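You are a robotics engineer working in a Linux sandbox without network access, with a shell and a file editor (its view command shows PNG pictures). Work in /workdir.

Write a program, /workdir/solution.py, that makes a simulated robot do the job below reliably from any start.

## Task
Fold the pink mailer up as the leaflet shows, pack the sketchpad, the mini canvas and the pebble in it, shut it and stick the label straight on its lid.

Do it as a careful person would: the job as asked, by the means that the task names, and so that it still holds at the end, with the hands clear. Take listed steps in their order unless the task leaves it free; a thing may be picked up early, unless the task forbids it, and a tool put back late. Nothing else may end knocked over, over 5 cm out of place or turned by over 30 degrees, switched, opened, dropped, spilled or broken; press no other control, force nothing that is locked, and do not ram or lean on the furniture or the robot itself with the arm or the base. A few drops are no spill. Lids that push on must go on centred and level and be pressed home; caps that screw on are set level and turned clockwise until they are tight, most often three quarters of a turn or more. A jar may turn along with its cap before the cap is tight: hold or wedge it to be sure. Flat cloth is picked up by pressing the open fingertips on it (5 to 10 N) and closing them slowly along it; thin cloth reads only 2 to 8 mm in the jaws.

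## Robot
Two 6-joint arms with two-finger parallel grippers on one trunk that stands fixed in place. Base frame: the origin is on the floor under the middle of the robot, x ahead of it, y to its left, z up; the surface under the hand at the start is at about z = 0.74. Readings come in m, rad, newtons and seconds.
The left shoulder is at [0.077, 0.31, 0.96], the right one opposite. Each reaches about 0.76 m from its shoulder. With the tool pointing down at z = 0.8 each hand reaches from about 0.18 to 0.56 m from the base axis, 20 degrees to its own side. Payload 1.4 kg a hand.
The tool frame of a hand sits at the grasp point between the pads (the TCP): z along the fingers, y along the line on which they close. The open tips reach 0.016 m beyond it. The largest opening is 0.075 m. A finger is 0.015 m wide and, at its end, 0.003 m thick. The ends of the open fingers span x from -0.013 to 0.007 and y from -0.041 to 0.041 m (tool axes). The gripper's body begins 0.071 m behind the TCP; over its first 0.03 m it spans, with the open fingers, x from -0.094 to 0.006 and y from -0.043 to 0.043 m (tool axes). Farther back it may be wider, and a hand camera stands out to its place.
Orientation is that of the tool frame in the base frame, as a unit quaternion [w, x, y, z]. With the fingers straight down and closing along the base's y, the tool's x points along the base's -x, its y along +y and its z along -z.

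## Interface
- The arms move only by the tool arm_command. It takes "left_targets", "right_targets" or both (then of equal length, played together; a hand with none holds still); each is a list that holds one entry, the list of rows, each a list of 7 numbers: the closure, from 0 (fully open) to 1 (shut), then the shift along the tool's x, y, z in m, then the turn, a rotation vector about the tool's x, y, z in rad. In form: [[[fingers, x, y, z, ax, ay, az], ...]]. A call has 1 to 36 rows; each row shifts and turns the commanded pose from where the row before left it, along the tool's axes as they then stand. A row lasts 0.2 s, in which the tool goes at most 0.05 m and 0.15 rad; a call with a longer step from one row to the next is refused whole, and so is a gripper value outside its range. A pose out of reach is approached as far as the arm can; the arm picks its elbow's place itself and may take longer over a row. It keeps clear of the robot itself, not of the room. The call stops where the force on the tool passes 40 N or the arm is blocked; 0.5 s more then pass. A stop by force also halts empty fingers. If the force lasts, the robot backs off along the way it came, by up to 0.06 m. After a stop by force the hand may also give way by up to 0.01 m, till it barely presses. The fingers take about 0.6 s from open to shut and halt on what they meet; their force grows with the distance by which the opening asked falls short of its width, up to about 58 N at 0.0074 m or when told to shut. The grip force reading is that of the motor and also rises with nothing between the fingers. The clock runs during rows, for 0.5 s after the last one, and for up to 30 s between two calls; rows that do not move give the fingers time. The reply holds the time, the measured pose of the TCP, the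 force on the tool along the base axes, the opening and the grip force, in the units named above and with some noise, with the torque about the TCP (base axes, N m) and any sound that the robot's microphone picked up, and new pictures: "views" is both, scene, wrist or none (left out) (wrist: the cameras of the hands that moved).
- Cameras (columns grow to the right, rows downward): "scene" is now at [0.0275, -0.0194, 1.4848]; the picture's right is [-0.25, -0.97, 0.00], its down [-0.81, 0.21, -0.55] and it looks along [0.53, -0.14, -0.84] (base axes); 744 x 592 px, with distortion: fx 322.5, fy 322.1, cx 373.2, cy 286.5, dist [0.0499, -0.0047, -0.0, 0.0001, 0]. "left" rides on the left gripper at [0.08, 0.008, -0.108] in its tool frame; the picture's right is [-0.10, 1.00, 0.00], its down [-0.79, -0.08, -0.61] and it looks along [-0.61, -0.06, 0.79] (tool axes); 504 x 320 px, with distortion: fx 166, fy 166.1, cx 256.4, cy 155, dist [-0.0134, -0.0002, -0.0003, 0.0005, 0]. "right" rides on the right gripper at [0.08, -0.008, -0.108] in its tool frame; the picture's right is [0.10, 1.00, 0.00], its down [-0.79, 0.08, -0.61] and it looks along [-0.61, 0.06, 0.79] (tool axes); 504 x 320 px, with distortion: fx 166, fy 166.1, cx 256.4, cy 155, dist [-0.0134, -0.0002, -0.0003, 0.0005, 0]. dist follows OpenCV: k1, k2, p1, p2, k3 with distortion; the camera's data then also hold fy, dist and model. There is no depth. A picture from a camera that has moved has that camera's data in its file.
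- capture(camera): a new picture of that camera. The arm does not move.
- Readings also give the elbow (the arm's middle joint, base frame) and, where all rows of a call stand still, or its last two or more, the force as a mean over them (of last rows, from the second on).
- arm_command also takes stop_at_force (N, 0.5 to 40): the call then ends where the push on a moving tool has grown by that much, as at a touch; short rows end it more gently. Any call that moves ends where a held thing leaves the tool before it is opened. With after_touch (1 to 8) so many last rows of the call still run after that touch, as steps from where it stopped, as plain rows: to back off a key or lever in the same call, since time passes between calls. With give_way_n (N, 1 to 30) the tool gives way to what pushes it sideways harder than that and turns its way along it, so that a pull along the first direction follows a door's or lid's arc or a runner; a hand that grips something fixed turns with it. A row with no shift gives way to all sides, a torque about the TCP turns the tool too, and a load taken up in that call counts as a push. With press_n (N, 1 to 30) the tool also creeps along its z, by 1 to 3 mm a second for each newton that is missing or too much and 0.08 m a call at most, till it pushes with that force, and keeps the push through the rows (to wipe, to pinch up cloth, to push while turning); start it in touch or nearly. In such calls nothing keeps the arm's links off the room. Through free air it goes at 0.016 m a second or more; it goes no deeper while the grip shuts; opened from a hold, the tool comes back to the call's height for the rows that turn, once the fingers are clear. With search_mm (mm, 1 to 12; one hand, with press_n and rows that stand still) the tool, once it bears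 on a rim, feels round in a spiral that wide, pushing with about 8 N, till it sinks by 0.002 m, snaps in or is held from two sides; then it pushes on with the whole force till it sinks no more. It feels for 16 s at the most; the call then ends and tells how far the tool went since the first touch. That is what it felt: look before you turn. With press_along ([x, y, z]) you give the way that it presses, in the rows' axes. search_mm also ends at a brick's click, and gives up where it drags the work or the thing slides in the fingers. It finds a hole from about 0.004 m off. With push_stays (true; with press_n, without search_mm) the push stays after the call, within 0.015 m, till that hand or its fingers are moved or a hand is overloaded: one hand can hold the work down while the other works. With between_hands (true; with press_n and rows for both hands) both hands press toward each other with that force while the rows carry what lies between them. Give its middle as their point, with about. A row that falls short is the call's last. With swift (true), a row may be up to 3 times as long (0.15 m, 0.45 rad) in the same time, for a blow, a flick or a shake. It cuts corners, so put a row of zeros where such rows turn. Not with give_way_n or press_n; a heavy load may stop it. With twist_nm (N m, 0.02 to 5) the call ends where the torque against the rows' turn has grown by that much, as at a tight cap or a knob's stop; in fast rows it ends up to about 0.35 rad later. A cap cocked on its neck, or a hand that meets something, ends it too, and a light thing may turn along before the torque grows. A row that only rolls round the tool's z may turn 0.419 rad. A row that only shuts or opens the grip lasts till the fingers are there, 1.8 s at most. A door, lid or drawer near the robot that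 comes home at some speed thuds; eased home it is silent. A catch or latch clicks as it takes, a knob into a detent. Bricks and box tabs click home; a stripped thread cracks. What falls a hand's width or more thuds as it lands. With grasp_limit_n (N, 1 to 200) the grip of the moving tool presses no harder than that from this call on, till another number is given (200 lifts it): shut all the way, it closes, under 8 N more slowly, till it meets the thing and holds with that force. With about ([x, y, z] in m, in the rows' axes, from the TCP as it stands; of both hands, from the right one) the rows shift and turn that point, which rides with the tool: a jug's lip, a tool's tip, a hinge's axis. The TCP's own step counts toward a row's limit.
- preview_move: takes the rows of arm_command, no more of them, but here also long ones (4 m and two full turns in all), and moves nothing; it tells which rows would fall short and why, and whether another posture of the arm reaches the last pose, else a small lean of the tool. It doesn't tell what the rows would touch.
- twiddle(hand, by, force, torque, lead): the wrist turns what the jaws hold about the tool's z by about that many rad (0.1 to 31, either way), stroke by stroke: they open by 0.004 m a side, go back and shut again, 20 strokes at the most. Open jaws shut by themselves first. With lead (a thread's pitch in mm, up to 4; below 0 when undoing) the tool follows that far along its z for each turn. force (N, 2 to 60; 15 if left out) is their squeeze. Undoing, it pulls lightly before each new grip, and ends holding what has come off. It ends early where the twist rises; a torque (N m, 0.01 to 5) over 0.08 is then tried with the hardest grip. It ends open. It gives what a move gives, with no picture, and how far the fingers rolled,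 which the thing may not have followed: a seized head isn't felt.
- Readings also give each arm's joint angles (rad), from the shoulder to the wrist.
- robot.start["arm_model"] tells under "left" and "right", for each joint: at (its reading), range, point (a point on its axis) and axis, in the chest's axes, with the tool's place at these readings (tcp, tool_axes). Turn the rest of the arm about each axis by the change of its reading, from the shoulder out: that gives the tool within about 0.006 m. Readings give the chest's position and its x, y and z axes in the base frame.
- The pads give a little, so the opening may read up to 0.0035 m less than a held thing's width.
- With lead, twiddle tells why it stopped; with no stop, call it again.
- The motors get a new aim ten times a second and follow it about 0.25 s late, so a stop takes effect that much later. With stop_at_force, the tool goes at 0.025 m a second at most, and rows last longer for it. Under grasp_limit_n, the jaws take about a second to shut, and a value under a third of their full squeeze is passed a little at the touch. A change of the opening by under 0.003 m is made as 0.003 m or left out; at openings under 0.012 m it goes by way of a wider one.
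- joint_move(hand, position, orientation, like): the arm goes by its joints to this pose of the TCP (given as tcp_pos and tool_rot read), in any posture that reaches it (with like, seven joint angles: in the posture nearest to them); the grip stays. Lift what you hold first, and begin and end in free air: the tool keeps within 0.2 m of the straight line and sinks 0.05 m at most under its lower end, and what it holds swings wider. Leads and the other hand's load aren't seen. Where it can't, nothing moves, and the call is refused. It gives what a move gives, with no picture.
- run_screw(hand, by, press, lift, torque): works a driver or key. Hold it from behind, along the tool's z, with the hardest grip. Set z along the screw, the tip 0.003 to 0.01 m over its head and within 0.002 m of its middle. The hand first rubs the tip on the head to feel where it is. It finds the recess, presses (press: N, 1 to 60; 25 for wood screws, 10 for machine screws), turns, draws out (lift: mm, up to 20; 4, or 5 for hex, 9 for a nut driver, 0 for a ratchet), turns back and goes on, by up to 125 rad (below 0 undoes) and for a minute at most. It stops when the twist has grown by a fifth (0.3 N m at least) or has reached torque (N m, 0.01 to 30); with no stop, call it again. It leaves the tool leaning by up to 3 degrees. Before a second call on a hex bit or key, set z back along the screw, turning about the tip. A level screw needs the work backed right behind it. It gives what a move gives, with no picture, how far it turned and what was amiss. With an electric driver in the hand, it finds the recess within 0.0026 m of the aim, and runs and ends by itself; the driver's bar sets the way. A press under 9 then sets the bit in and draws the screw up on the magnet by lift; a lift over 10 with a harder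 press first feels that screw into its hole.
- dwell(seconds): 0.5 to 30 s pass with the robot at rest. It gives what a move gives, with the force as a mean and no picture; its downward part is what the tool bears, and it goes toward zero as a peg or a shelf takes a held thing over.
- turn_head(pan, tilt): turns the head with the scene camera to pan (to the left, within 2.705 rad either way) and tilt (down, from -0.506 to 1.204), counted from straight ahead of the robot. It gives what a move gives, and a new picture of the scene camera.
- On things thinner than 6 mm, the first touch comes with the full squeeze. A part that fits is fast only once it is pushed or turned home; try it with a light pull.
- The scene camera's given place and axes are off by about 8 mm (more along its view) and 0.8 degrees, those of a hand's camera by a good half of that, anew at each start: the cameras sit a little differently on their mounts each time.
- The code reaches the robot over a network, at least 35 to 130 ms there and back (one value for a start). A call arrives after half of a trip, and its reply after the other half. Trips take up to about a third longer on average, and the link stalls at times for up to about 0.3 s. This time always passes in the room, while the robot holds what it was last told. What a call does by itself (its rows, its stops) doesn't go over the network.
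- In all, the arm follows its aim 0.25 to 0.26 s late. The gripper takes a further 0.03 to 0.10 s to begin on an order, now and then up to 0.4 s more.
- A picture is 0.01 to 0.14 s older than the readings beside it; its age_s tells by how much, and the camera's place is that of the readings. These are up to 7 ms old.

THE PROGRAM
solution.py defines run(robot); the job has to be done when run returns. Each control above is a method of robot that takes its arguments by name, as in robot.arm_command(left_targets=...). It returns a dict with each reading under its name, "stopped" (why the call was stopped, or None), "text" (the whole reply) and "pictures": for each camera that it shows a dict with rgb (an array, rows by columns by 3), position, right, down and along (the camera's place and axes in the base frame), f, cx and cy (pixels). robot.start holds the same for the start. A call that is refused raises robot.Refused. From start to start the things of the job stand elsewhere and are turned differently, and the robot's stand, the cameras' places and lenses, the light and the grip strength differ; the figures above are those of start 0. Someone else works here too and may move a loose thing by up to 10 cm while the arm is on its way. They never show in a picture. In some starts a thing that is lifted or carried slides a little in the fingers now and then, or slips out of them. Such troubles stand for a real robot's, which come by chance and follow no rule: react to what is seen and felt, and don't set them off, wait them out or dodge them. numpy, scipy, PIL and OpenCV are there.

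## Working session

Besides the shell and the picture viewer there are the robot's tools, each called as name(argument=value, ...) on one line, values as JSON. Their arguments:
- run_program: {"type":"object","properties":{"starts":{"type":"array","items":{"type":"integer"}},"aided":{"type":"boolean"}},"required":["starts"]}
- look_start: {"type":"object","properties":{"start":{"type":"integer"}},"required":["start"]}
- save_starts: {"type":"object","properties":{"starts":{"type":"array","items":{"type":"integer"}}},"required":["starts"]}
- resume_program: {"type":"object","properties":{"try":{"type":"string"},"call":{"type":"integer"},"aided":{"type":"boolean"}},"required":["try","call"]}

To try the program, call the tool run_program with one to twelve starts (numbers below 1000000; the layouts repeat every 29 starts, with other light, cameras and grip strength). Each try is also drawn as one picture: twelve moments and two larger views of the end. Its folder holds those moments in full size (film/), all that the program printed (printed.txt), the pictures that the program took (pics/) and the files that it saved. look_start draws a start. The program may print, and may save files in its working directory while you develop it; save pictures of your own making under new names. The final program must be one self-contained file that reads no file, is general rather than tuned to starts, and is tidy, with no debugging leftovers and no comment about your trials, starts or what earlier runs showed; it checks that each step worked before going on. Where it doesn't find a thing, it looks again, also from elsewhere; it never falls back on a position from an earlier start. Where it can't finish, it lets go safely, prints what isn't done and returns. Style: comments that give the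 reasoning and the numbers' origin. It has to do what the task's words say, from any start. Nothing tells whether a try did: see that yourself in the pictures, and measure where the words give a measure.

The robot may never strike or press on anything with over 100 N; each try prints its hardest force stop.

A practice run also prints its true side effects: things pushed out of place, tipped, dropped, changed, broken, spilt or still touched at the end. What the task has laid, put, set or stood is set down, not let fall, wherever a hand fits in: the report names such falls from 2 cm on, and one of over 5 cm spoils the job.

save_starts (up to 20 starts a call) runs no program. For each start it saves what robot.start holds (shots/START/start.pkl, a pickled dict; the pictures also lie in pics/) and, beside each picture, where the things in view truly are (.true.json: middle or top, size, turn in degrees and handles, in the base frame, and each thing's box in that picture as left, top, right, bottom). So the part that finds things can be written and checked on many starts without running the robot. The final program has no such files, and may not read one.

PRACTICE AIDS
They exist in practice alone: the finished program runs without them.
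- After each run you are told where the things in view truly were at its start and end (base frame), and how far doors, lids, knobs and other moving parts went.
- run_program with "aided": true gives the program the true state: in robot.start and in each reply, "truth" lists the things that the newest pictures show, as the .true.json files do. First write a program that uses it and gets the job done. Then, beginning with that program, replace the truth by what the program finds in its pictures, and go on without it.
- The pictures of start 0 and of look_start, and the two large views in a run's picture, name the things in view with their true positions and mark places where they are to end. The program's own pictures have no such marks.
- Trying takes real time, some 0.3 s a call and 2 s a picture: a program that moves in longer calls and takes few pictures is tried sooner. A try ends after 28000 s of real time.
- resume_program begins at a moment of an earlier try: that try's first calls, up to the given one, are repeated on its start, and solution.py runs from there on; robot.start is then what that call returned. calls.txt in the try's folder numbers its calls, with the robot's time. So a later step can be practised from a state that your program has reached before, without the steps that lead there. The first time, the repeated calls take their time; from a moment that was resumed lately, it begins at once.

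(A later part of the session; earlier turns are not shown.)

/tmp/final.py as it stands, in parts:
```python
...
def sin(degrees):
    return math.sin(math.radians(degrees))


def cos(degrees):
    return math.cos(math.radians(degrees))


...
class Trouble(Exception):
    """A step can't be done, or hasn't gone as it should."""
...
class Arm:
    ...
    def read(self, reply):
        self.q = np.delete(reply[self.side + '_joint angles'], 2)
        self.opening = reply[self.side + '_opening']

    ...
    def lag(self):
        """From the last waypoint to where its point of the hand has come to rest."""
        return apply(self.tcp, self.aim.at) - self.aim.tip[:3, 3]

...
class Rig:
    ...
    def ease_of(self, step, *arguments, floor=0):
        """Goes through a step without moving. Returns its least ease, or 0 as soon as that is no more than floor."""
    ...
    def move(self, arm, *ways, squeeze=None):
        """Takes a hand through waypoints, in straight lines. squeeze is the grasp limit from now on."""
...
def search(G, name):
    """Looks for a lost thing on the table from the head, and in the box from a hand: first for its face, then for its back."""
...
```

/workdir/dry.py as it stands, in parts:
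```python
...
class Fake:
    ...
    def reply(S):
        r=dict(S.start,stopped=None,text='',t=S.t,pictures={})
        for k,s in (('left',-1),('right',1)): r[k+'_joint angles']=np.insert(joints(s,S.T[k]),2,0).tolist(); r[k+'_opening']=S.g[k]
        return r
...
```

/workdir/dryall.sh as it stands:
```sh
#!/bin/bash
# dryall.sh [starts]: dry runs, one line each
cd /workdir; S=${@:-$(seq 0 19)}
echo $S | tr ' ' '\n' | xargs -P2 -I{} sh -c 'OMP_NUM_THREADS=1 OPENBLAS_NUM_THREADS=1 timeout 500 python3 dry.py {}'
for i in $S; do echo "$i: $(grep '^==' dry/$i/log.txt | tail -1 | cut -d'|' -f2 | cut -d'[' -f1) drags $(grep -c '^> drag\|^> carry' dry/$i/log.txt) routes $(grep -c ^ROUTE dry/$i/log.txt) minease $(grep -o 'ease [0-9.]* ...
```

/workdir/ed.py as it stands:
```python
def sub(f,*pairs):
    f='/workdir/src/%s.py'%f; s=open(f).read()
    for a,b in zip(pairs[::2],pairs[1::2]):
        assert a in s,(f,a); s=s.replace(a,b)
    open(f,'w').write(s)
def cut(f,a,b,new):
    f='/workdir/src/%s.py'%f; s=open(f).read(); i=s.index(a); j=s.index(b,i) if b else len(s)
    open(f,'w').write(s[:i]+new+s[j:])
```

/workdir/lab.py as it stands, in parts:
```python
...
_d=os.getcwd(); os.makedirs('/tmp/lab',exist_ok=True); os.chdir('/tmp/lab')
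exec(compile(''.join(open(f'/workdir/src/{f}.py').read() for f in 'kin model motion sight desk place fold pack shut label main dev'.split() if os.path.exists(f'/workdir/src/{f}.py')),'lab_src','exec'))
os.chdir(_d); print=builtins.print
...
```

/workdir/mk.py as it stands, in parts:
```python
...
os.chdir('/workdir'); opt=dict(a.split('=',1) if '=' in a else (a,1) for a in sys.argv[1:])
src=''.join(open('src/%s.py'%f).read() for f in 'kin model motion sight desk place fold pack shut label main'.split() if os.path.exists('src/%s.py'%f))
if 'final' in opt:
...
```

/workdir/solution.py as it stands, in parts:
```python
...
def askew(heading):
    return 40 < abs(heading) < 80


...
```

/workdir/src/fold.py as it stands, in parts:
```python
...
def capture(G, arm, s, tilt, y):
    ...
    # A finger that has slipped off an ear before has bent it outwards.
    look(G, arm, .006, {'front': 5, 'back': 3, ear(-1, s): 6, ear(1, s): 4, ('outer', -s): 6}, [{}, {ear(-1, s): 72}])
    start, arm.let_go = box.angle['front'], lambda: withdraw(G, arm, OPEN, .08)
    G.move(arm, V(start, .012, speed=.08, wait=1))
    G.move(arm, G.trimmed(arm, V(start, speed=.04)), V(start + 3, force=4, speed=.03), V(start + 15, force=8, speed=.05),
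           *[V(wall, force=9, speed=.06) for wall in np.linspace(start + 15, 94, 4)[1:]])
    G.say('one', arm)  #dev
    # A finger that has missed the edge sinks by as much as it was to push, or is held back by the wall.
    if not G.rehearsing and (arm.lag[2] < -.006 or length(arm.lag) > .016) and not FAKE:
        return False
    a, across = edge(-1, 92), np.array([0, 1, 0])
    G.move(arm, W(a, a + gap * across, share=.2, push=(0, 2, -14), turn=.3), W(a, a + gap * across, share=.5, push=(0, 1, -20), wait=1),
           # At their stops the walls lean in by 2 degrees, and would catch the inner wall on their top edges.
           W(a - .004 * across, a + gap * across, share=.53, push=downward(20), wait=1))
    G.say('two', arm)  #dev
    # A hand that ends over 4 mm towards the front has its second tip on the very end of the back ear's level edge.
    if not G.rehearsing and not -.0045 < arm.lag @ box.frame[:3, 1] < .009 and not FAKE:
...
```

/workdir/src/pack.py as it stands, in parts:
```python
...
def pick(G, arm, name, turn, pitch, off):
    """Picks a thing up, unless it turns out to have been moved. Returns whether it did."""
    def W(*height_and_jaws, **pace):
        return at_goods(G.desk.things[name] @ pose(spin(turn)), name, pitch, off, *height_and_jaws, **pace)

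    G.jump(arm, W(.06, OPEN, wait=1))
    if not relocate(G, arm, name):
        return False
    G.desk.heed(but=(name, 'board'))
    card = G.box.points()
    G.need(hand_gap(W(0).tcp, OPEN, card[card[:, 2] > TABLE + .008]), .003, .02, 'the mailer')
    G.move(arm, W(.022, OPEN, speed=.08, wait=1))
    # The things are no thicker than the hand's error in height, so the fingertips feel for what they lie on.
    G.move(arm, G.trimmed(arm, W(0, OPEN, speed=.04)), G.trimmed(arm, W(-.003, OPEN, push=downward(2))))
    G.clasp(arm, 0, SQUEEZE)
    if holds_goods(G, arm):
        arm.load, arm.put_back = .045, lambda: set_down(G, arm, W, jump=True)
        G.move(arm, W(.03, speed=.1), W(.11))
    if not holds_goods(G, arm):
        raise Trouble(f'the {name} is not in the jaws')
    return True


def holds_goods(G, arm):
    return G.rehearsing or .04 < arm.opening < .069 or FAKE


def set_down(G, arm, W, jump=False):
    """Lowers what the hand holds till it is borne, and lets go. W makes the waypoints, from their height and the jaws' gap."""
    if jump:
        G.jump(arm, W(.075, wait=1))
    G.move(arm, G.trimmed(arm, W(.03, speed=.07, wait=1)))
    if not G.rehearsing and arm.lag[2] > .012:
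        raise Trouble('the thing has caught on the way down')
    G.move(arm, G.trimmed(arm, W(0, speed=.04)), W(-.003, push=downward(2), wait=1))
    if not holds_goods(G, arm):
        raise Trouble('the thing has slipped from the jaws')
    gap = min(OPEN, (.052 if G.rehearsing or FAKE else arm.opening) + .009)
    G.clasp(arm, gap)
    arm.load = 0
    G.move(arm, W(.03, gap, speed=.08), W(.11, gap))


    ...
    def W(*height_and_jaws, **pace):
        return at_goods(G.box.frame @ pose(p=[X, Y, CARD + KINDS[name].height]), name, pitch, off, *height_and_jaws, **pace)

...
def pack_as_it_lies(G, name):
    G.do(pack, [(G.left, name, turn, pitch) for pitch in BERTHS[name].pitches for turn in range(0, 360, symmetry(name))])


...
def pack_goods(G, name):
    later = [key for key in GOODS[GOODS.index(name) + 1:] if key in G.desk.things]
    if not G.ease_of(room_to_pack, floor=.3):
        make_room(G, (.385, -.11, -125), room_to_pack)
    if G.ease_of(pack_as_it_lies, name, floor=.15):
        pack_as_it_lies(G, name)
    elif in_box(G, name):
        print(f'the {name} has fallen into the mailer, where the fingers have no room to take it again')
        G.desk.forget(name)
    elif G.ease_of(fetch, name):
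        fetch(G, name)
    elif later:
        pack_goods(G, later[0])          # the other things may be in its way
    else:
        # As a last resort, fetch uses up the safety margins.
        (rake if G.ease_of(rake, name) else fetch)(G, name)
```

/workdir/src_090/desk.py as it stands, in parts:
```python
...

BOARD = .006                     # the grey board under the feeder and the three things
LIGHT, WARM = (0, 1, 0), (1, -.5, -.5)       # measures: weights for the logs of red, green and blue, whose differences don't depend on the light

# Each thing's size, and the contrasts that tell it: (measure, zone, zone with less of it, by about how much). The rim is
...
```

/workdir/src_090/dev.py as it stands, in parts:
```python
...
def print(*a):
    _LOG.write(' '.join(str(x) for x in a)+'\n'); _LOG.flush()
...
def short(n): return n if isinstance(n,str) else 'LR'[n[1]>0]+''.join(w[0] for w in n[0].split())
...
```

```bash
cd /workdir && python3 - <<'E'
src=''.join(open('src/%s.py'%f).read() for f in 'kin model motion sight desk place fold pack shut label main'.split())
src=''.join(l for l in src.splitlines(True) if not l.rstrip().endswith('#dev')).replace(' and not FAKE','').replace(' or FAKE','')
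open('/tmp/final.py','w').write(src)
import re,ast,builtins,collections
print(len(src.splitlines()),'lines; >140:',sum(len(l)>140 for l in src.splitlines()),'max',max(map(len,src.splitlines())))
for k,l in enumerate(src.splitlines()):
    if re.search(r'FAKE|trace_|\.say\(|\.mark\(|#dev|\btrial|\bruns?\b.*start|layout|start \d|open\(|pickle|TODO|truth',l): print(k,l[:130])
t=ast.parse(src); used=collections.Counter(n.id for n in ast.walk(t) if isinstance(n,ast.Name) and isinstance(n.ctx,ast.Load))+collections.Counter(n.attr for n in ast.walk(t) if isinstance(n,ast.Attribute))
defs=[n.name for n in ast.walk(t) if isinstance(n,(ast.FunctionDef,ast.ClassDef))]+[x.id for n in t.body if isinstance(n,ast.Assign) for y in n.targets for x in ast.walk(y) if isinstance(x,ast.Name)]
print('unused',[d for d in defs if not used[d] and not d.startswith('__')])
stored={n.id for n in ast.walk(t) if isinstance(n,ast.Name) and isinstance(n.ctx,ast.Store)}|set(defs)|{a.arg for n in ast.walk(t) if isinstance(n,ast.arguments) for a in n.args+n.kwonlyargs+[x for x in (n.vararg,n.kwarg) if x]}|{(a.asname or a.name) for n in ast.walk(t) if isinstance(n,(ast.Import,ast.ImportFrom)) for a in n.names}|{n.name for n in ast.walk(t) if isinstance(n,ast.ExceptHandler)}
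print('undefined',{n.id for n in ast.walk(t) if isinstance(n,ast.Name)}-stored-set(dir(builtins)))
print('unused imports',[(a.asname or a.name) for n in t.body if isinstance(n,(ast.Import,ast.ImportFrom)) for a in n.names if not used[a.asname or a.name]])
print(src[:src.index('import')+200])
E
cat src/dev.py | head -120 | cut -c1-170 | grep -n "Rig\.\|^def \|^class \|^[A-Za-z_]* *=" | head -30
```

```text
2904 lines; >140: 5 max 148
unused ['run']
undefined set()
unused imports []
"""Folds the pink mailer, packs it, shuts it and labels it.

Lengths are in m and forces in N. Angles of the task are in degrees, those of joints in rad.

The mailer's frame has its origin under the middle of the base, X along the long side to the right, Y towards the lid
and Z up. s is -1 for its left side and 1 for its right, t is -1 for its front and 1 for its back.

Every step is a function of the rig that can also be rehearsed, that is, gone through on the model alone. That is how
a grip, a lean of the hand or a place for the mailer is chosen: by rehearsing the choices and taking one with room
to spare. Pictures before each touch correct both the mailer's place and the arms' own errors; pictures after it give
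the creases' angles, and these decide which step comes next.
"""
import collections
import functools
import itertools
import math
import re

import cv2
import numpy as np
from scipy.spatial import cKDTree
from scipy.spatial.distance import cdist
from scipy.spatial.
2:_LOG=open('log.txt','w'); _T0=time.time(); INFO={}; FAKE=False; STATE=None; STOP_AT=None; SAY=True; LOST_MAX=99
3:def print(*a):
5:def f3(v, k=1000): return '[' + ' '.join('%.0f' % (k * x) for x in v) + ']'
6:TRUE={'front wall':'front','back wall':'back','lid':'lid','tuck flap':'tuck'}
9:def short(n): return n if isinstance(n,str) else 'LR'[n[1]>0]+''.join(w[0] for w in n[0].split())
10:class Rec:
24:def true_angles(G): return {TRUE[k[12:]]:t['now'] for k,t in G.robot.tr.items() if k[12:] in TRUE and 'now' in t}
25:def true_place(G):
27:def trace(G,a,reply):
31:def _arg(a):
36:def trace_choice(G,step,best):
39:def trace_route(G,arm,route,most):
41:def trace_look(G,arm,view,fit,loose,good,d9):
49:def trace_find(view,name,top,share):
52:def trace_chart(G,rgb,grid):
58:def _say(G,txt,*arms):
64:Rig.say=_say
65:_G=[]; _MK=open('marks.pkl','wb')
66:class Stop(Exception): pass
67:def _mark(G,name,tries=None,lost=None):
75:Rig.mark=_mark
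76:_Rig_init=Rig.__init__
77:def _init(G,robot):
86:Rig.__init__=_init
87:def begin(G,tries,lost):
96:def fake_survey(G):
105:_run=run
106:def run(robot):
111:def trace_packed(G,arm,name):
115:def trace_label(G,flat,seen):
```

```bash
cd /workdir && sed -n '326,640p' runs/091_start110/log.txt | grep '^> \(bring\|pack\|lay\|draw\)\|^find\|^pack\|letting' | cut -c1-95; echo; sed -n '/== packing/,/== folding/p' runs/091_start139/log.txt | grep '^> \(bring \|pack\|lay\|draw\)\|^pack' | cut -c1-95
```

```text
> bring_there (0.385 -0.14 -134) ease 0.03 the card meets things 
> bring_there (0.385 -0.14 -134) ease 0.03 the card meets things 
> bring_there (0.385 -0.14 -134) ease 0.03 the card meets things 
> bring_there (0.385 -0.14 -134) ease 0.03 the card meets things 
> pack L mini canvas 270 35 ease 0.82 other things 
find 352 mini canvas 0.70 [539 117 762] -137 
packing the sketchpad: the mini canvas is not in the jaws
> bring_there (0.385 -0.14 -134) ease 0.03 the card meets things 
> bring_there (0.385 -0.14 -134) ease 0.03 the card meets things 
> bring 180 33 ease 0.11 other things 
find 372 sketchpad 1.30 [580 199 762] 37 
> lay_down 33 0.37 0.21 -90 ease 0.11 other things 
> bring_there (0.385 -0.14 -134) ease 0.03 the card meets things 
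> bring_there (0.385 -0.14 -134) ease 0.03 the card meets things 
> bring 0 0 ease 0.08 other things 
find 389 sketchpad 1.25 [371 210 756] -91 
> lay_down 0 0.37 0.21 -90 ease 0.08 other things 
> bring_there (0.385 -0.14 -134) ease 0.03 the card meets things 
> bring_there (0.385 -0.14 -134) ease 0.03 the card meets things 
> bring 0 0 ease 0.10 other things 
find 406 sketchpad 1.26 [363 212 756] -90 
> lay_down 0 0.37 0.21 -90 ease 0.10 other things 
> bring_there (0.385 -0.14 -134) ease 0.03 the card meets things 
> bring_there (0.385 -0.14 -134) ease 0.03 the card meets things 
> bring 0 0 ease 0.11 other things 
find 423 sketchpad 1.25 [369 212 756] -90 
packing the sketchpad: stopped in row 4 (left hand): the held thing left the tool; the commande
> bring_there (0.385 -0.14 -134) ease 0.03 the card meets things 
> bring_there (0.385 -0.14 -134) ease 0.03 the card meets things 
> bring 0 20 ease 0.10 other things 
find 444 sketchpad 1.33 [364 213 756] -89 
> lay_down 20 0.37 0.21 -90 ease 0.10 other things 
> bring_there (0.385 -0.14 -134) ease 0.03 the card meets things 
> bring_there (0.385 -0.14 -134) ease 0.03 the card meets things 
> bring 0 20 ease 0.10 other things 
find 461 sketchpad 1.32 [371 214 756] -90 
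> lay_down 20 0.37 0.21 -90 ease 0.10 other things 
> bring_there (0.385 -0.14 -134) ease 0.03 the card meets things 
> bring_there (0.385 -0.14 -134) ease 0.03 the card meets things 
> pack L sketchpad 0 30 ease 0.16 other things 
find 478 sketchpad 1.33 [370 213 756] -91 
packing the sketchpad: stopped in row 4 (left hand): the held thing left the tool; the commande
  letting go: the thing has slipped from the jaws
> bring_there (0.385 -0.14 -134) ease 0.03 the card meets things 
> bring_there (0.385 -0.14 -134) ease 0.03 the card meets things 
> pack L sketchpad 0 36 ease 0.26 other things 
find 504 sketchpad 1.30 [358 223 756] -92 
> bring_there (0.385 -0.14 -134) ease 0.03 the card meets things 
> bring_there (0.385 -0.14 -134) ease 0.03 the card meets things 
> pack L mini canvas 270 35 
find 523 mini canvas 0.72 [488 103 762] 30 
> bring_there (0.385 -0.14 -134) ease 0.03 the card meets things 
> bring_there (0.385 -0.14 -134) ease 0.03 the card meets things 
> bring 25 0 ease 0.41 the trunk 
find 531 mini canvas 0.66 [488 95 762] -150 
> lay_down 0 0.37 0.21 -60 ease 0.84 the table's edge 
> bring_there (0.385 -0.14 -134) ease 0.03 the card meets things 
> bring_there (0.385 -0.14 -134) ease 0.03 the card meets things 
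> pack L mini canvas 0 35 
find 548 mini canvas 0.68 [359 208 756] -150 
> bring_there (0.385 -0.14 -134) ease 0.03 the card meets things 
> bring_there (0.385 -0.14 -134) ease 0.03 the card meets things 

> pack L sketchpad 180 30 ease 0.97 other things 
> pack L mini canvas 270 35 
> pack L pebble 160 25 ease 0.62 out of reach 
```

```bash
cd /workdir && sed -n '456,463p;529,543p' runs/091_start110/log.txt | cut -c1-120; awk 'length>140' /tmp/final.py
```

```text
> bring 0 0 ease 0.11 other things 
 .422 l [-243 -266 61] e [-1 -4 -2] [-0 0 -0] F [-1 1 1] g74.9/0 stops so far: 1, the hardest at 40 N
find 423 sketchpad 1.25 [369 212 756] -90 
 .424 l [-241 -267 23] e [2 -3 -2] [-0 -0 0] F [-0 0 -0] g74.9/0 stops so far: 1, the hardest at 40 N
 .425 l [-245 -259 0] e [-1 3 -3] [0 0 -0] F [0 -1 2] g74.9/0 stops so far: 1, the hardest at 40 N
 .426 l [-246 -260 -0] e [-2 2 -3] [0 0 -0] F [-1 0 1] g52.0/17 stops so far: 1, the hardest at 40 N
 .427 l [-244 -263 114] e [0 0 0] [0 0 0] F [-0 0 -0] g24.7/0 stops so far: 1, the hardest at 40 N stopped in row 4 (lef
packing the sketchpad: stopped in row 4 (left hand): the held thing left the tool; the commanded pose is now the measure
> pack L sketchpad 0 30 ease 0.16 other things 
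 .477 l [-240 -267 66] e [2 -5 0] [-1 -0 0] F [-0 0 2] g74.6/0 stops so far: 1, the hardest at 40 N
find 478 sketchpad 1.33 [370 213 756] -91 
 .479 l [-242 -268 28] e [2 -4 -0] [-0 -0 -0] F [-0 0 1] g74.6/0 stops so far: 1, the hardest at 40 N
 .480 l [-242 -264 1] e [3 -5 -2] [-1 -1 -0] F [1 -1 4] g74.6/0 stops so far: 1, the hardest at 40 N
 .481 l [-243 -264 1] e [2 -5 -2] [-1 -0 0] F [-1 -0 2] g52.0/16 stops so far: 1, the hardest at 40 N
 .482 l [-243 -265 119] e [0 0 0] [0 0 0] F [0 -0 -0] g40.8/0 stops so far: 1, the hardest at 40 N stopped in row 4 (lef
packing the sketchpad: stopped in row 4 (left hand): the held thing left the tool; the commanded pose is now the measure
== looking round | call 482 t 1144 real 2179 [388 -146 -134]
 .483 l [-244 -262 172] e [-1 2 3] [1 0 -0] F [-0 1 0] g25.7/0 stops so far: 1, the hardest at 40 N
 .484 l [-244 -266 79] e [-0 -2 -2] [-1 -0 0] F [1 1 1] g0.0/17 stops so far: 1, the hardest at 40 N
 .486 l [-243 -265 36] e [2 -3 -2] [-1 -0 0] F [-0 1 0] g0.0/17 stops so far: 1, the hardest at 40 N
 .487 l [-249 -255 16] e [-5 9 13] [2 1 0] F [3 -4 18] g0.0/18 stops so far: 1, the hardest at 40 N
  letting go: the thing has slipped from the jaws
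 .488 l [-221 -293 38] e [10 -18 -20] [-4 -2 -0] F [-1 -0 -0] g20.0/0 stops so far: 1, the hardest at 40 N
            elif short and not reply['stopped'] and float(short[2]) < (.015 if arm.let_go else .008) and float(short[3]) < .11 and upsets < 4:
LIGHT, WARM = (0, 1, 0), (1, -.5, -.5)       # measures: weights for the logs of red, green and blue, whose differences don't depend on the light
        G.move(arm, W(-.009, 0, held, force=20, grip=0), W(-.006 if held > .02 else -.01, 58, max(CARD, held - .006), force=16, grip=0, turn=.55))
        return V(.082 + r * cos(wing) + off * sin(wing), r * sin(wing) - off * cos(wing), .062, np.interp(wing, (40, 100), (.054, .064)) + up,
               lid=fresh * np.interp(a, (0, 24, 50, 90), (2, 12, 7, 0)), speed=.07) for a in np.linspace(start, 108, 2 + round((108 - start) / 14))]
```

```bash
cd /workdir && cat dry.out; grep -n "short\[2\]" -B8 -A6 src/motion.py | cut -c1-150; grep -n "W(-.009, 0, held\|return V(.082\|lid=fresh" -B1 -A1 src/*.py | cut -c1-175
```

```text
378-                queues = {a: a.resume(queues.get(a, [])[int(upset[1]):] or [(a.grip, a.told)]) for a in self.arms}
379-                upsets += 1
380-            elif blocked and last.push.any() and len(queues.get(arm, [])) - int(blocked[1]) <= last.wait + 1 and upsets < 2:
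381-                # The lead that makes a push is now and then taken for a blocked arm. A weaker push is better than none.
382-                arm.rebase(arm.grip)
383-                last, upsets = Way(last.tip, last.at, last.grip, .75 * last.push, wait=1), upsets + 1
384-                rows, state = arm.plan([last])
385-                queues = {arm: rows, other: other.resume([(other.grip, other.told)])}
386:            elif short and not reply['stopped'] and float(short[2]) < (.015 if arm.let_go else .008) and float(short[3]) < .11 and upsets < 4:
387-                # A row that falls short ends the call too. If it is by little, the rest of the move is still good.
388-                done, upsets = int(short[1]), upsets + 1
389-                for a, rows in queues.items():
390-                    (a.grip, a.told), a.exact = rows[:done][-1], False
391-                queues = {a: rows[done:] for a, rows in queues.items() if rows[done:]}
392-            elif reply['stopped'] or 'out of reach' in reply['text']:
src/fold.py-80-        held = .045 if G.rehearsing else arm.opening
src/fold.py:81:        G.move(arm, W(-.009, 0, held, force=20, grip=0), W(-.006 if held > .02 else -.01, 58, max(CARD, held - .006), force=16, grip=0, turn=.55))
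src/fold.py-82-        by_its_faces = arm.opening < .01
--
src/shut.py-67-    def W(wing, off=.005, r=.04, force=0, up=0, **pace):
src/shut.py:68:        return V(.082 + r * cos(wing) + off * sin(wing), r * sin(wing) - off * cos(wing), .062, np.interp(wing, (40, 100), (.054, .064)) + up,
src/shut.py-69-                 push=force * np.array([-s * sin(wing), -cos(wing), 0]), **pace)
--
src/shut.py-78-    sweep = [W(a, force=np.interp(a, (0, 24, 50, 100), (2, 5.5, 4, 3.5) if fresh else (1, 2, 3, 3.5)),
src/shut.py:79:               lid=fresh * np.interp(a, (0, 24, 50, 90), (2, 12, 7, 0)), speed=.07) for a in np.linspace(start, 108, 2 + round((108 - start) / 14))]
src/shut.py-80-    box.expect({'lid': 4, name: 7}, {name: 90}, {name: 62}, {name: 30})
```

```bash
cd /workdir && cat > e.py <<'E'
from ed import *
sub('motion',"""            elif short and not reply['stopped'] and float(short[2]) < (.015 if arm.let_go else .008) and float(short[3]) < .11 and upsets < 4:
""","""            elif (short and not reply['stopped'] and upsets < 4
                  and float(short[2]) < (.015 if arm.let_go else .008) and float(short[3]) < .11):
""")
sub('desk',"""LIGHT, WARM = (0, 1, 0), (1, -.5, -.5)       # measures: weights for the logs of red, green and blue, whose differences don't depend on the light
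""","""# Measures: weights for the logs of red, green and blue, whose differences don't depend on the light.
LIGHT, WARM = (0, 1, 0), (1, -.5, -.5)
""","""carries""" if False else """BOARD = .006                     # the grey board under the feeder and the three things
""","""BOARD = .006                     # the grey board under the feeder and the three things

""")
sub('fold',"""        G.move(arm, W(-.009, 0, held, force=20, grip=0), W(-.006""","""        G.move(arm, W(-.009, 0, held, force=20, grip=0),
               W(-.006""")
sub('shut',"""r * sin(wing) - off * cos(wing), .062, np.interp(wing, (40, 100), (.054, .064)) + up,
                 push=force""","""r * sin(wing) - off * cos(wing), .062,
                 np.interp(wing, (40, 100), (.054, .064)) + up, push=force""",
"""(2, 12, 7, 0)), speed=.07) for a in""","""(2, 12, 7, 0)), speed=.07)
             for a in""")
sub('pack',"""        G.move(arm, W(.03, speed=.1), W(.11))
    if not holds_goods(G, arm):
        raise Trouble(f'the {name} is not in the jaws')
    return True
""","""        G.move(arm, W(.03, speed=.1), W(.11))
    confirm_load(G, arm)
    return True
""","""    return G.rehearsing or .04 < arm.opening < .069 or FAKE
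""","""    \"\"\"The things are 50 to 52 mm wide; in the pads they read up to 3.5 mm less, and gripped askew somewhat more.\"\"\"
    return G.rehearsing or .042 < arm.opening < .069 or FAKE


def confirm_load(G, arm):
    if not holds_goods(G, arm):
        raise Trouble('the thing is not in the jaws')
""","""    if not G.rehearsing and arm.lag[2] > .012:
        raise Trouble('the thing has caught on the way down')
""","""    confirm_load(G, arm)
    if not G.rehearsing and arm.lag[2] > .012:
        raise Trouble('the thing has caught on the way down')
""","""    if not holds_goods(G, arm):
        raise Trouble('the thing has slipped from the jaws')
""","""    confirm_load(G, arm)
""","""    if G.ease_of(pack_as_it_lies, name, floor=.15):
        pack_as_it_lies(G, name)
""","""    ease = G.ease_of(pack_as_it_lies, name)
    # A tight grip is still better than laying the thing down elsewhere, unless that gains room.
    if ease > .15 or ease and not G.ease_of(fetch, name, floor=ease + .1):
        pack_as_it_lies(G, name)
""")
E
python3 e.py; sleep 45; cat dry.out; grep '^> \(bring\|draw\|pack\|lay\)' dry/21/log.txt | tail -5 | cut -c1-100; sed -n '/^def pack_goods/,$p' src/pack.py
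```

```text
21:  call 394 t 833 real 66  drags 4 routes 1 minease 0.22 other things  | done;
28:  call 356 t 747 real 44  drags 4 routes 1 minease 0.47 the strokes are too short  | done;
> lay_down 44 0.43 0.36 -120 ease 0.34 the table's edge 
> pack L sketchpad 0 30 
> bring_there (0.408 -0.0481 -90.5) ease 0.22 other things 
> bring_there (0.408 -0.0481 -90.5) ease 0.22 other things 
> lay L 105 -1 180 27 25 
def pack_goods(G, name):
    later = [key for key in GOODS[GOODS.index(name) + 1:] if key in G.desk.things]
    if not G.ease_of(room_to_pack, floor=.3):
        make_room(G, (.385, -.11, -125), room_to_pack)
    ease = G.ease_of(pack_as_it_lies, name)
    # A tight grip is still better than laying the thing down elsewhere, unless that gains room.
    if ease > .15 or ease and not G.ease_of(fetch, name, floor=ease + .1):
        pack_as_it_lies(G, name)
    elif in_box(G, name):
        print(f'the {name} has fallen into the mailer, where the fingers have no room to take it again')
        G.desk.forget(name)
    elif G.ease_of(fetch, name):
        fetch(G, name)
    elif later:
        pack_goods(G, later[0])          # the other things may be in its way
    else:
        # As a last resort, fetch uses up the safety margins.
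        (rake if G.ease_of(rake, name) else fetch)(G, name)
```

```bash
cd /workdir && cat runs/0[89]*/log.txt | grep -o " g[34][0-9]\.[0-9]/\(9\|1[0-9]\) " | cut -d/ -f1 | sort | uniq -c | awk '{printf "%s:%s ",$2,$1}'; echo; ./mk.py say=0 && timeout 300 ./dryall.sh 3 26 && ./mk.py final && rm -rf src_092 && cp -r src src_092 && cp solution.py final_092.py && awk 'length>140' solution.py | wc -l && tail -22 solution.py
```

```text
g42.1:1 g43.0:1 g43.2:2 g43.4:1 g43.5:2 g43.9:1 g44.4:1 g44.6:1 g44.7:1 g45.1:2 g45.2:1 g45.8:1 g45.9:1 g46.0:2 g46.2:1 g46.4:2 g46.9:1 g47.0:1 g47.3:1 g47.5:2 g47.6:1 g47.7:2 g48.0:2 g48.1:2 g48.3:4 g48.4:1 g48.5:1 g48.6:4 g48.8:9 g49.0:3 g49.1:15 g49.2:13 g49.3:16 g49.4:11 g49.5:76 g49.6:178 g49.7:57 g49.8:70 g49.9:24 
built 3069
3:  call 392 t 826 real 108  drags 8 routes 0 minease 0.35 the card meets things  | done;
26:  call 373 t 799 real 49  drags 6 routes 1 minease 0.35 the card meets things  | done;
built 2916
0
    let_go(G)
    for arm in G.arms:
        try:
            G.park(arm)
        except Trouble as trouble:
            print('  clearing the hands:', trouble)


def run(robot):
    G, tries, lost = Rig(robot), collections.Counter(), survey
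    while True:
        what, allowed, step = ('looking round', 24, lost) if lost else next_step(G) or (None, 0, None)
        tries[what] += 1
        if tries[what] > allowed:
            clear_hands(G)
            return print(f'not done: stuck at {what}' if step else 'done')
        try:
            step(G)
            lost = None
        except Trouble as trouble:
            print(f'{what}: {trouble}')
            lost = lost or regroup
```

```bash
cd /workdir && cat > e.py <<'E'
from ed import *
sub('pack','''    """The things are 50 to 52 mm wide; in the pads they read up to 3.5 mm less, and gripped askew somewhat more."""
    return G.rehearsing or .042 <''','''    """The things are 50 to 52 mm wide. The pebble reads less if it is gripped beside its middle, the others more if askew."""
    return G.rehearsing or .04 <''')
E
python3 e.py && ./mk.py final && rm -rf src_092 && cp -r src src_092 && cp solution.py final_092.py && grep -c "FAKE\|#dev\|trace_" solution.py
```

```text
built 2916
0
```

run_program(starts=[116,117,118,119,120,121,122,123,124,125,126,127], aided=false)

```text
start 116: the program ran to its end; ended at 1060 s after 486 calls; force stops 0; side effects: none; picture: runs/092_start116/film.png
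truly, at the start (base frame, m): pink mailer middle [0.41, -0.206, 0.741], turned -80.0 degrees; sketchpad middle [0.33, 0.119, 0.754], turned 3.0 degrees; pink mailer inside top [0.414, -0.205, 0.743], turned -80.0 degrees; mini canvas middle [0.408, 0.166, 0.754], turned -81.0 degrees; pebble middle [0.415, 0.086, 0.755], turned 95.0 degrees; label middle [0.542, 0.138, 0.821], turned -85.0 degrees; pink mailer left front ear middle [0.302, -0.106, 0.741], turned to -0.0 degrees (shut 90.0, open 0.0); pink mailer left outer wall middle [0.389, -0.082, 0.741], turned to -0.0 degrees (shut 90.0, open 0.0); pink mailer left wall top middle [0.383, -0.048, 0.741], turned to 0.0 degrees (shut 90.0, open 0.0); pink mailer front wall middle [0.321, -0.221, 0.741], turned to 0.0 degrees (shut 90.0, open 0.0); pink mailer left inner wall middle [0.377, -0.014, 0.741], turned to 0.0 degrees (shut 90.0, open 0.0); pink mailer left back ear middle [0.478, -0.076, 0.741], turned to 0.0 degrees (shut 90.0, open 0.0); pink mailer back wall middle [0.499, -0.19, 0.741], turned to -0.0 degrees (shut 90.0, open 0.0); pink mailer right front ear middle [0.342, -0.335, 0.741], turned to -0.0 degrees (shut 90.0, open 0.0); pink mailer right outer wall middle [0.431, -0.329, 0.741], turned to -0.0 degrees (shut 90.0, open 0.0); pink mailer left lid wing middle [0.57, -0.071, 0.741], turned to 0.0 degrees (shut 90.0, open 0.0)
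truly, at the end (base frame, m): label middle [0.379, -0.121, 0.804], turned -103.0 degrees; folded white t-shirt middle [0.387, -0.72, 0.771], turned -89.0 degrees; folded teal t-shirt middle [0.397, -0.716, 0.75], turned -91.0 degrees; pink mailer right wall top middle [0.36, -0.19, 0.805], turned to 89.0 degrees (shut 90.0, open 0.0); pink mailer right outer wall middle [0.359, -0.193, 0.773], turned to 89.6 degrees (shut 90.0, open 0.0); pink mailer right inner wall middle [0.361, -0.186, 0.774], turned to 90.4 degrees (shut 90.0, open 0.0)
truly, parts that move: pink mailer left front ear turns from 90 (shut) to 0 (open) degrees: -0 at the start, -0 to 166.8 on the way, 89.5 at the end; pink mailer left outer wall turns from 90 (shut) to 0 (open) degrees: -0 at the start, -0.5 to 90.4 on the way, 89.6 at the end; pink mailer left wall top turns from 90 (shut) to 0 (open) degrees: 0 at the start, -0.3 to 98.7 on the way, 86.4 at the end; pink mailer front wall turns from 90 (shut) to 0 (open) degrees: 0 at the start, -0.3 to 92.3 on the way, 89.3 at the end; pink mailer left inner wall turns from 90 (shut) to 0 (open) degrees: 0 at the start, 0 to 110.4 on the way, 93 at the end; pink mailer left back ear turns from 90 (shut) to 0 (open) degrees: 0 at the start, 0 to 168.4 on the way, 89.5 at the end; pink mailer back wall turns from 90 (shut) to 0 (open) degrees: -0 at the start, -0.3 to 92.3 on the way, 90.8 at the end; pink mailer right front ear turns from 90 (shut) to 0 (open) degrees: -0 at the start, -0 to 166.6 on the way, 89.5 at the end
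the label is 4 mm from its place and turned by 6 degrees
done

start 117: the program ran to its end; ended at 1008 s after 462 calls; force stops 0; side effects: none; picture: runs/092_start117/film.png
truly, at the start (base frame, m): pink mailer middle [0.448, -0.228, 0.741], turned -37.0 degrees; sketchpad middle [0.311, 0.128, 0.754], turned 9.0 degrees; pink mailer inside top [0.451, -0.224, 0.743], turned -37.0 degrees; mini canvas middle [0.384, 0.182, 0.754], turned -75.0 degrees; pebble middle [0.399, 0.103, 0.755], turned 101.0 degrees; label middle [0.52, 0.167, 0.821], turned -79.0 degrees; pink mailer left wall top middle [0.32, -0.132, 0.741], turned to 0.0 degrees (shut 90.0, open 0.0); pink mailer left inner wall middle [0.293, -0.112, 0.741], turned to 0.0 degrees (shut 90.0, open 0.0); pink mailer left outer wall middle [0.348, -0.153, 0.741], turned to -0.0 degrees (shut 90.0, open 0.0); pink mailer left back ear middle [0.409, -0.087, 0.741], turned to 0.0 degrees (shut 90.0, open 0.0); pink mailer left front ear middle [0.302, -0.23, 0.741], turned to -0.0 degrees (shut 90.0, open 0.0); small grey board middle [0.451, 0.154, 0.743], turned -79.0 degrees; pink mailer left lid wing middle [0.472, -0.02, 0.741], turned to 0.0 degrees (shut 90.0, open 0.0); pink mailer back wall middle [0.503, -0.155, 0.741], turned to -0.0 degrees (shut 90.0, open 0.0); pink mailer front wall middle [0.395, -0.3, 0.741], turned to 0.0 degrees (shut 90.0, open 0.0); label feeder middle [0.56, 0.174, 0.783], turned -79.0 degrees
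truly, at the end (base frame, m): label middle [0.391, -0.126, 0.804], turned -105.0 degrees; folded white t-shirt middle [0.387, -0.72, 0.771], turned -89.0 degrees; folded teal t-shirt middle [0.397, -0.716, 0.75], turned -91.0 degrees; pink mailer right wall top middle [0.371, -0.193, 0.805], turned to 90.2 degrees (shut 90.0, open 0.0); pink mailer right outer wall middle [0.37, -0.197, 0.773], turned to 89.6 degrees (shut 90.0, open 0.0); pink mailer right inner wall middle [0.372, -0.19, 0.773], turned to 89.1 degrees (shut 90.0, open 0.0); pink mailer right lid wing middle [0.374, -0.186, 0.779], turned to 89.7 degrees (shut 90.0, open 0.0)
truly, parts that move: pink mailer left wall top turns from 90 (shut) to 0 (open) degrees: 0 at the start, -0.8 to 102 on the way, 87.3 at the end; pink mailer left inner wall turns from 90 (shut) to 0 (open) degrees: 0 at the start, 0 to 107.1 on the way, 92 at the end; pink mailer left outer wall turns from 90 (shut) to 0 (open) degrees: -0 at the start, -0.2 to 90.4 on the way, 89.6 at the end; pink mailer left back ear turns from 90 (shut) to 0 (open) degrees: 0 at the start, 0 to 166.6 on the way, 89.5 at the end; pink mailer left front ear turns from 90 (shut) to 0 (open) degrees: -0 at the start, -0 to 164.1 on the way, 89.5 at the end; pink mailer left lid wing turns from 90 (shut) to 0 (open) degrees: 0 at the start, 0 to 172 on the way, 93.8 at the end; pink mailer back wall turns from 90 (shut) to 0 (open) degrees: -0 at the start, -0.3 to 92.3 on the way, 90.8 at the end; pink mailer front wall turns from 90 (shut) to 0 (open) degrees: 0 at the start, -0.3 to 92.3 on the way, 89.4 at the end
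the label is 2 mm from its place and turned by 1 degrees
done

start 118: the program ran to its end; ended at 1127 s after 513 calls; force stops 0; side effects: none; picture: runs/092_start118/film.png
truly, at the start (base frame, m): pink mailer middle [0.407, -0.359, 0.741], turned -116.0 degrees; sketchpad middle [0.293, 0.146, 0.754], turned -19.0 degrees; pink mailer inside top [0.41, -0.361, 0.743], turned -116.0 degrees; mini canvas middle [0.383, 0.161, 0.754], turned -103.0 degrees; pebble middle [0.36, 0.085, 0.755], turned 73.0 degrees; label middle [0.497, 0.085, 0.821], turned -107.0 degrees; pink mailer left front ear middle [0.377, -0.216, 0.741], turned to -0.0 degrees (shut 90.0, open 0.0); pink mailer front wall middle [0.325, -0.32, 0.741], turned to 0.0 degrees (shut 90.0, open 0.0); pink mailer left outer wall middle [0.461, -0.247, 0.741], turned to -0.0 degrees (shut 90.0, open 0.0); pink mailer left wall top middle [0.476, -0.215, 0.741], turned to 0.0 degrees (shut 90.0, open 0.0); pink mailer left inner wall middle [0.491, -0.184, 0.741], turned to 0.0 degrees (shut 90.0, open 0.0); pink mailer left back ear middle [0.537, -0.293, 0.741], turned to 0.0 degrees (shut 90.0, open 0.0); pink mailer right front ear middle [0.276, -0.425, 0.741], turned to -0.0 degrees (shut 90.0, open 0.0); pink mailer back wall middle [0.488, -0.399, 0.741], turned to -0.0 degrees (shut 90.0, open 0.0); pink mailer right outer wall middle [0.352, -0.472, 0.741], turned to -0.0 degrees (shut 90.0, open 0.0); pink mailer right wall top middle [0.337, -0.503, 0.741], turned to 0.0 degrees (shut 90.0, open 0.0)
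truly, at the end (base frame, m): label middle [0.395, -0.147, 0.804], turned -105.0 degrees; pink mailer right wall top middle [0.38, -0.216, 0.805], turned to 89.9 degrees (shut 90.0, open 0.0); pink mailer right outer wall middle [0.379, -0.219, 0.773], turned to 89.6 degrees (shut 90.0, open 0.0); pink mailer right inner wall middle [0.381, -0.212, 0.774], turned to 89.4 degrees (shut 90.0, open 0.0); pink mailer right lid wing middle [0.383, -0.208, 0.779], turned to 89.6 degrees (shut 90.0, open 0.0); folded white t-shirt middle [0.387, -0.77, 0.771], turned -89.0 degrees; folded teal t-shirt middle [0.397, -0.766, 0.75], turned -91.0 degrees; pink mailer lid middle [0.401, -0.128, 0.802], turned to 91.5 degrees (shut 90.0, open 0.0); pink mailer front wall middle [0.343, -0.115, 0.773], turned to 89.4 degrees (shut 90.0, open 0.0)
truly, parts that move: pink mailer left front ear turns from 90 (shut) to 0 (open) degrees: -0 at the start, -0 to 167 on the way, 89.5 at the end; pink mailer front wall turns from 90 (shut) to 0 (open) degrees: 0 at the start, -0.9 to 92.3 on the way, 89.4 at the end; pink mailer left outer wall turns from 90 (shut) to 0 (open) degrees: -0 at the start, -0.1 to 90.4 on the way, 89.6 at the end; pink mailer left wall top turns from 90 (shut) to 0 (open) degrees: 0 at the start, -0.7 to 99.6 on the way, 89.1 at the end; pink mailer left inner wall turns from 90 (shut) to 0 (open) degrees: 0 at the start, 0 to 107.6 on the way, 90.2 at the end; pink mailer left back ear turns from 90 (shut) to 0 (open) degrees: 0 at the start, 0 to 168.8 on the way, 89.5 at the end; pink mailer right front ear turns from 90 (shut) to 0 (open) degrees: -0 at the start, -0 to 167.3 on the way, 89.5 at the end; pink mailer back wall turns from 90 (shut) to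 0 (open) degrees: -0 at the start, -0.5 to 92.2 on the way, 90.8 at the end
locking the left side: out of reach
the label is 1 mm from its place and turned by -1 degrees
done

start 119: the program ran to its end; ended at 1024 s after 463 calls; force stops 0; side effects: none; picture: runs/092_start119/film.png
truly, at the start (base frame, m): pink mailer middle [0.343, -0.19, 0.741], turned -92.0 degrees; sketchpad middle [0.576, 0.102, 0.754], turned 171.0 degrees; pink mailer inside top [0.347, -0.19, 0.743], turned -92.0 degrees; mini canvas middle [0.49, 0.072, 0.754], turned 87.0 degrees; pebble middle [0.5, 0.152, 0.755], turned -97.0 degrees; label middle [0.365, 0.128, 0.821], turned 83.0 degrees; label feeder middle [0.325, 0.133, 0.783], turned 83.0 degrees; pink mailer back wall middle [0.433, -0.193, 0.741], turned to -0.0 degrees (shut 90.0, open 0.0); pink mailer front wall middle [0.253, -0.186, 0.741], turned to 0.0 degrees (shut 90.0, open 0.0); pink mailer right outer wall middle [0.338, -0.315, 0.741], turned to -0.0 degrees (shut 90.0, open 0.0); pink mailer left outer wall middle [0.347, -0.065, 0.741], turned to -0.0 degrees (shut 90.0, open 0.0); pink mailer right back ear middle [0.428, -0.309, 0.741], turned to 0.0 degrees (shut 90.0, open 0.0); pink mailer right front ear middle [0.249, -0.303, 0.741], turned to -0.0 degrees (shut 90.0, open 0.0); pink mailer left back ear middle [0.436, -0.077, 0.741], turned to 0.0 degrees (shut 90.0, open 0.0); pink mailer left front ear middle [0.258, -0.07, 0.741], turned to -0.0 degrees (shut 90.0, open 0.0); pink mailer right wall top middle [0.337, -0.35, 0.741], turned to 0.0 degrees (shut 90.0, open 0.0)
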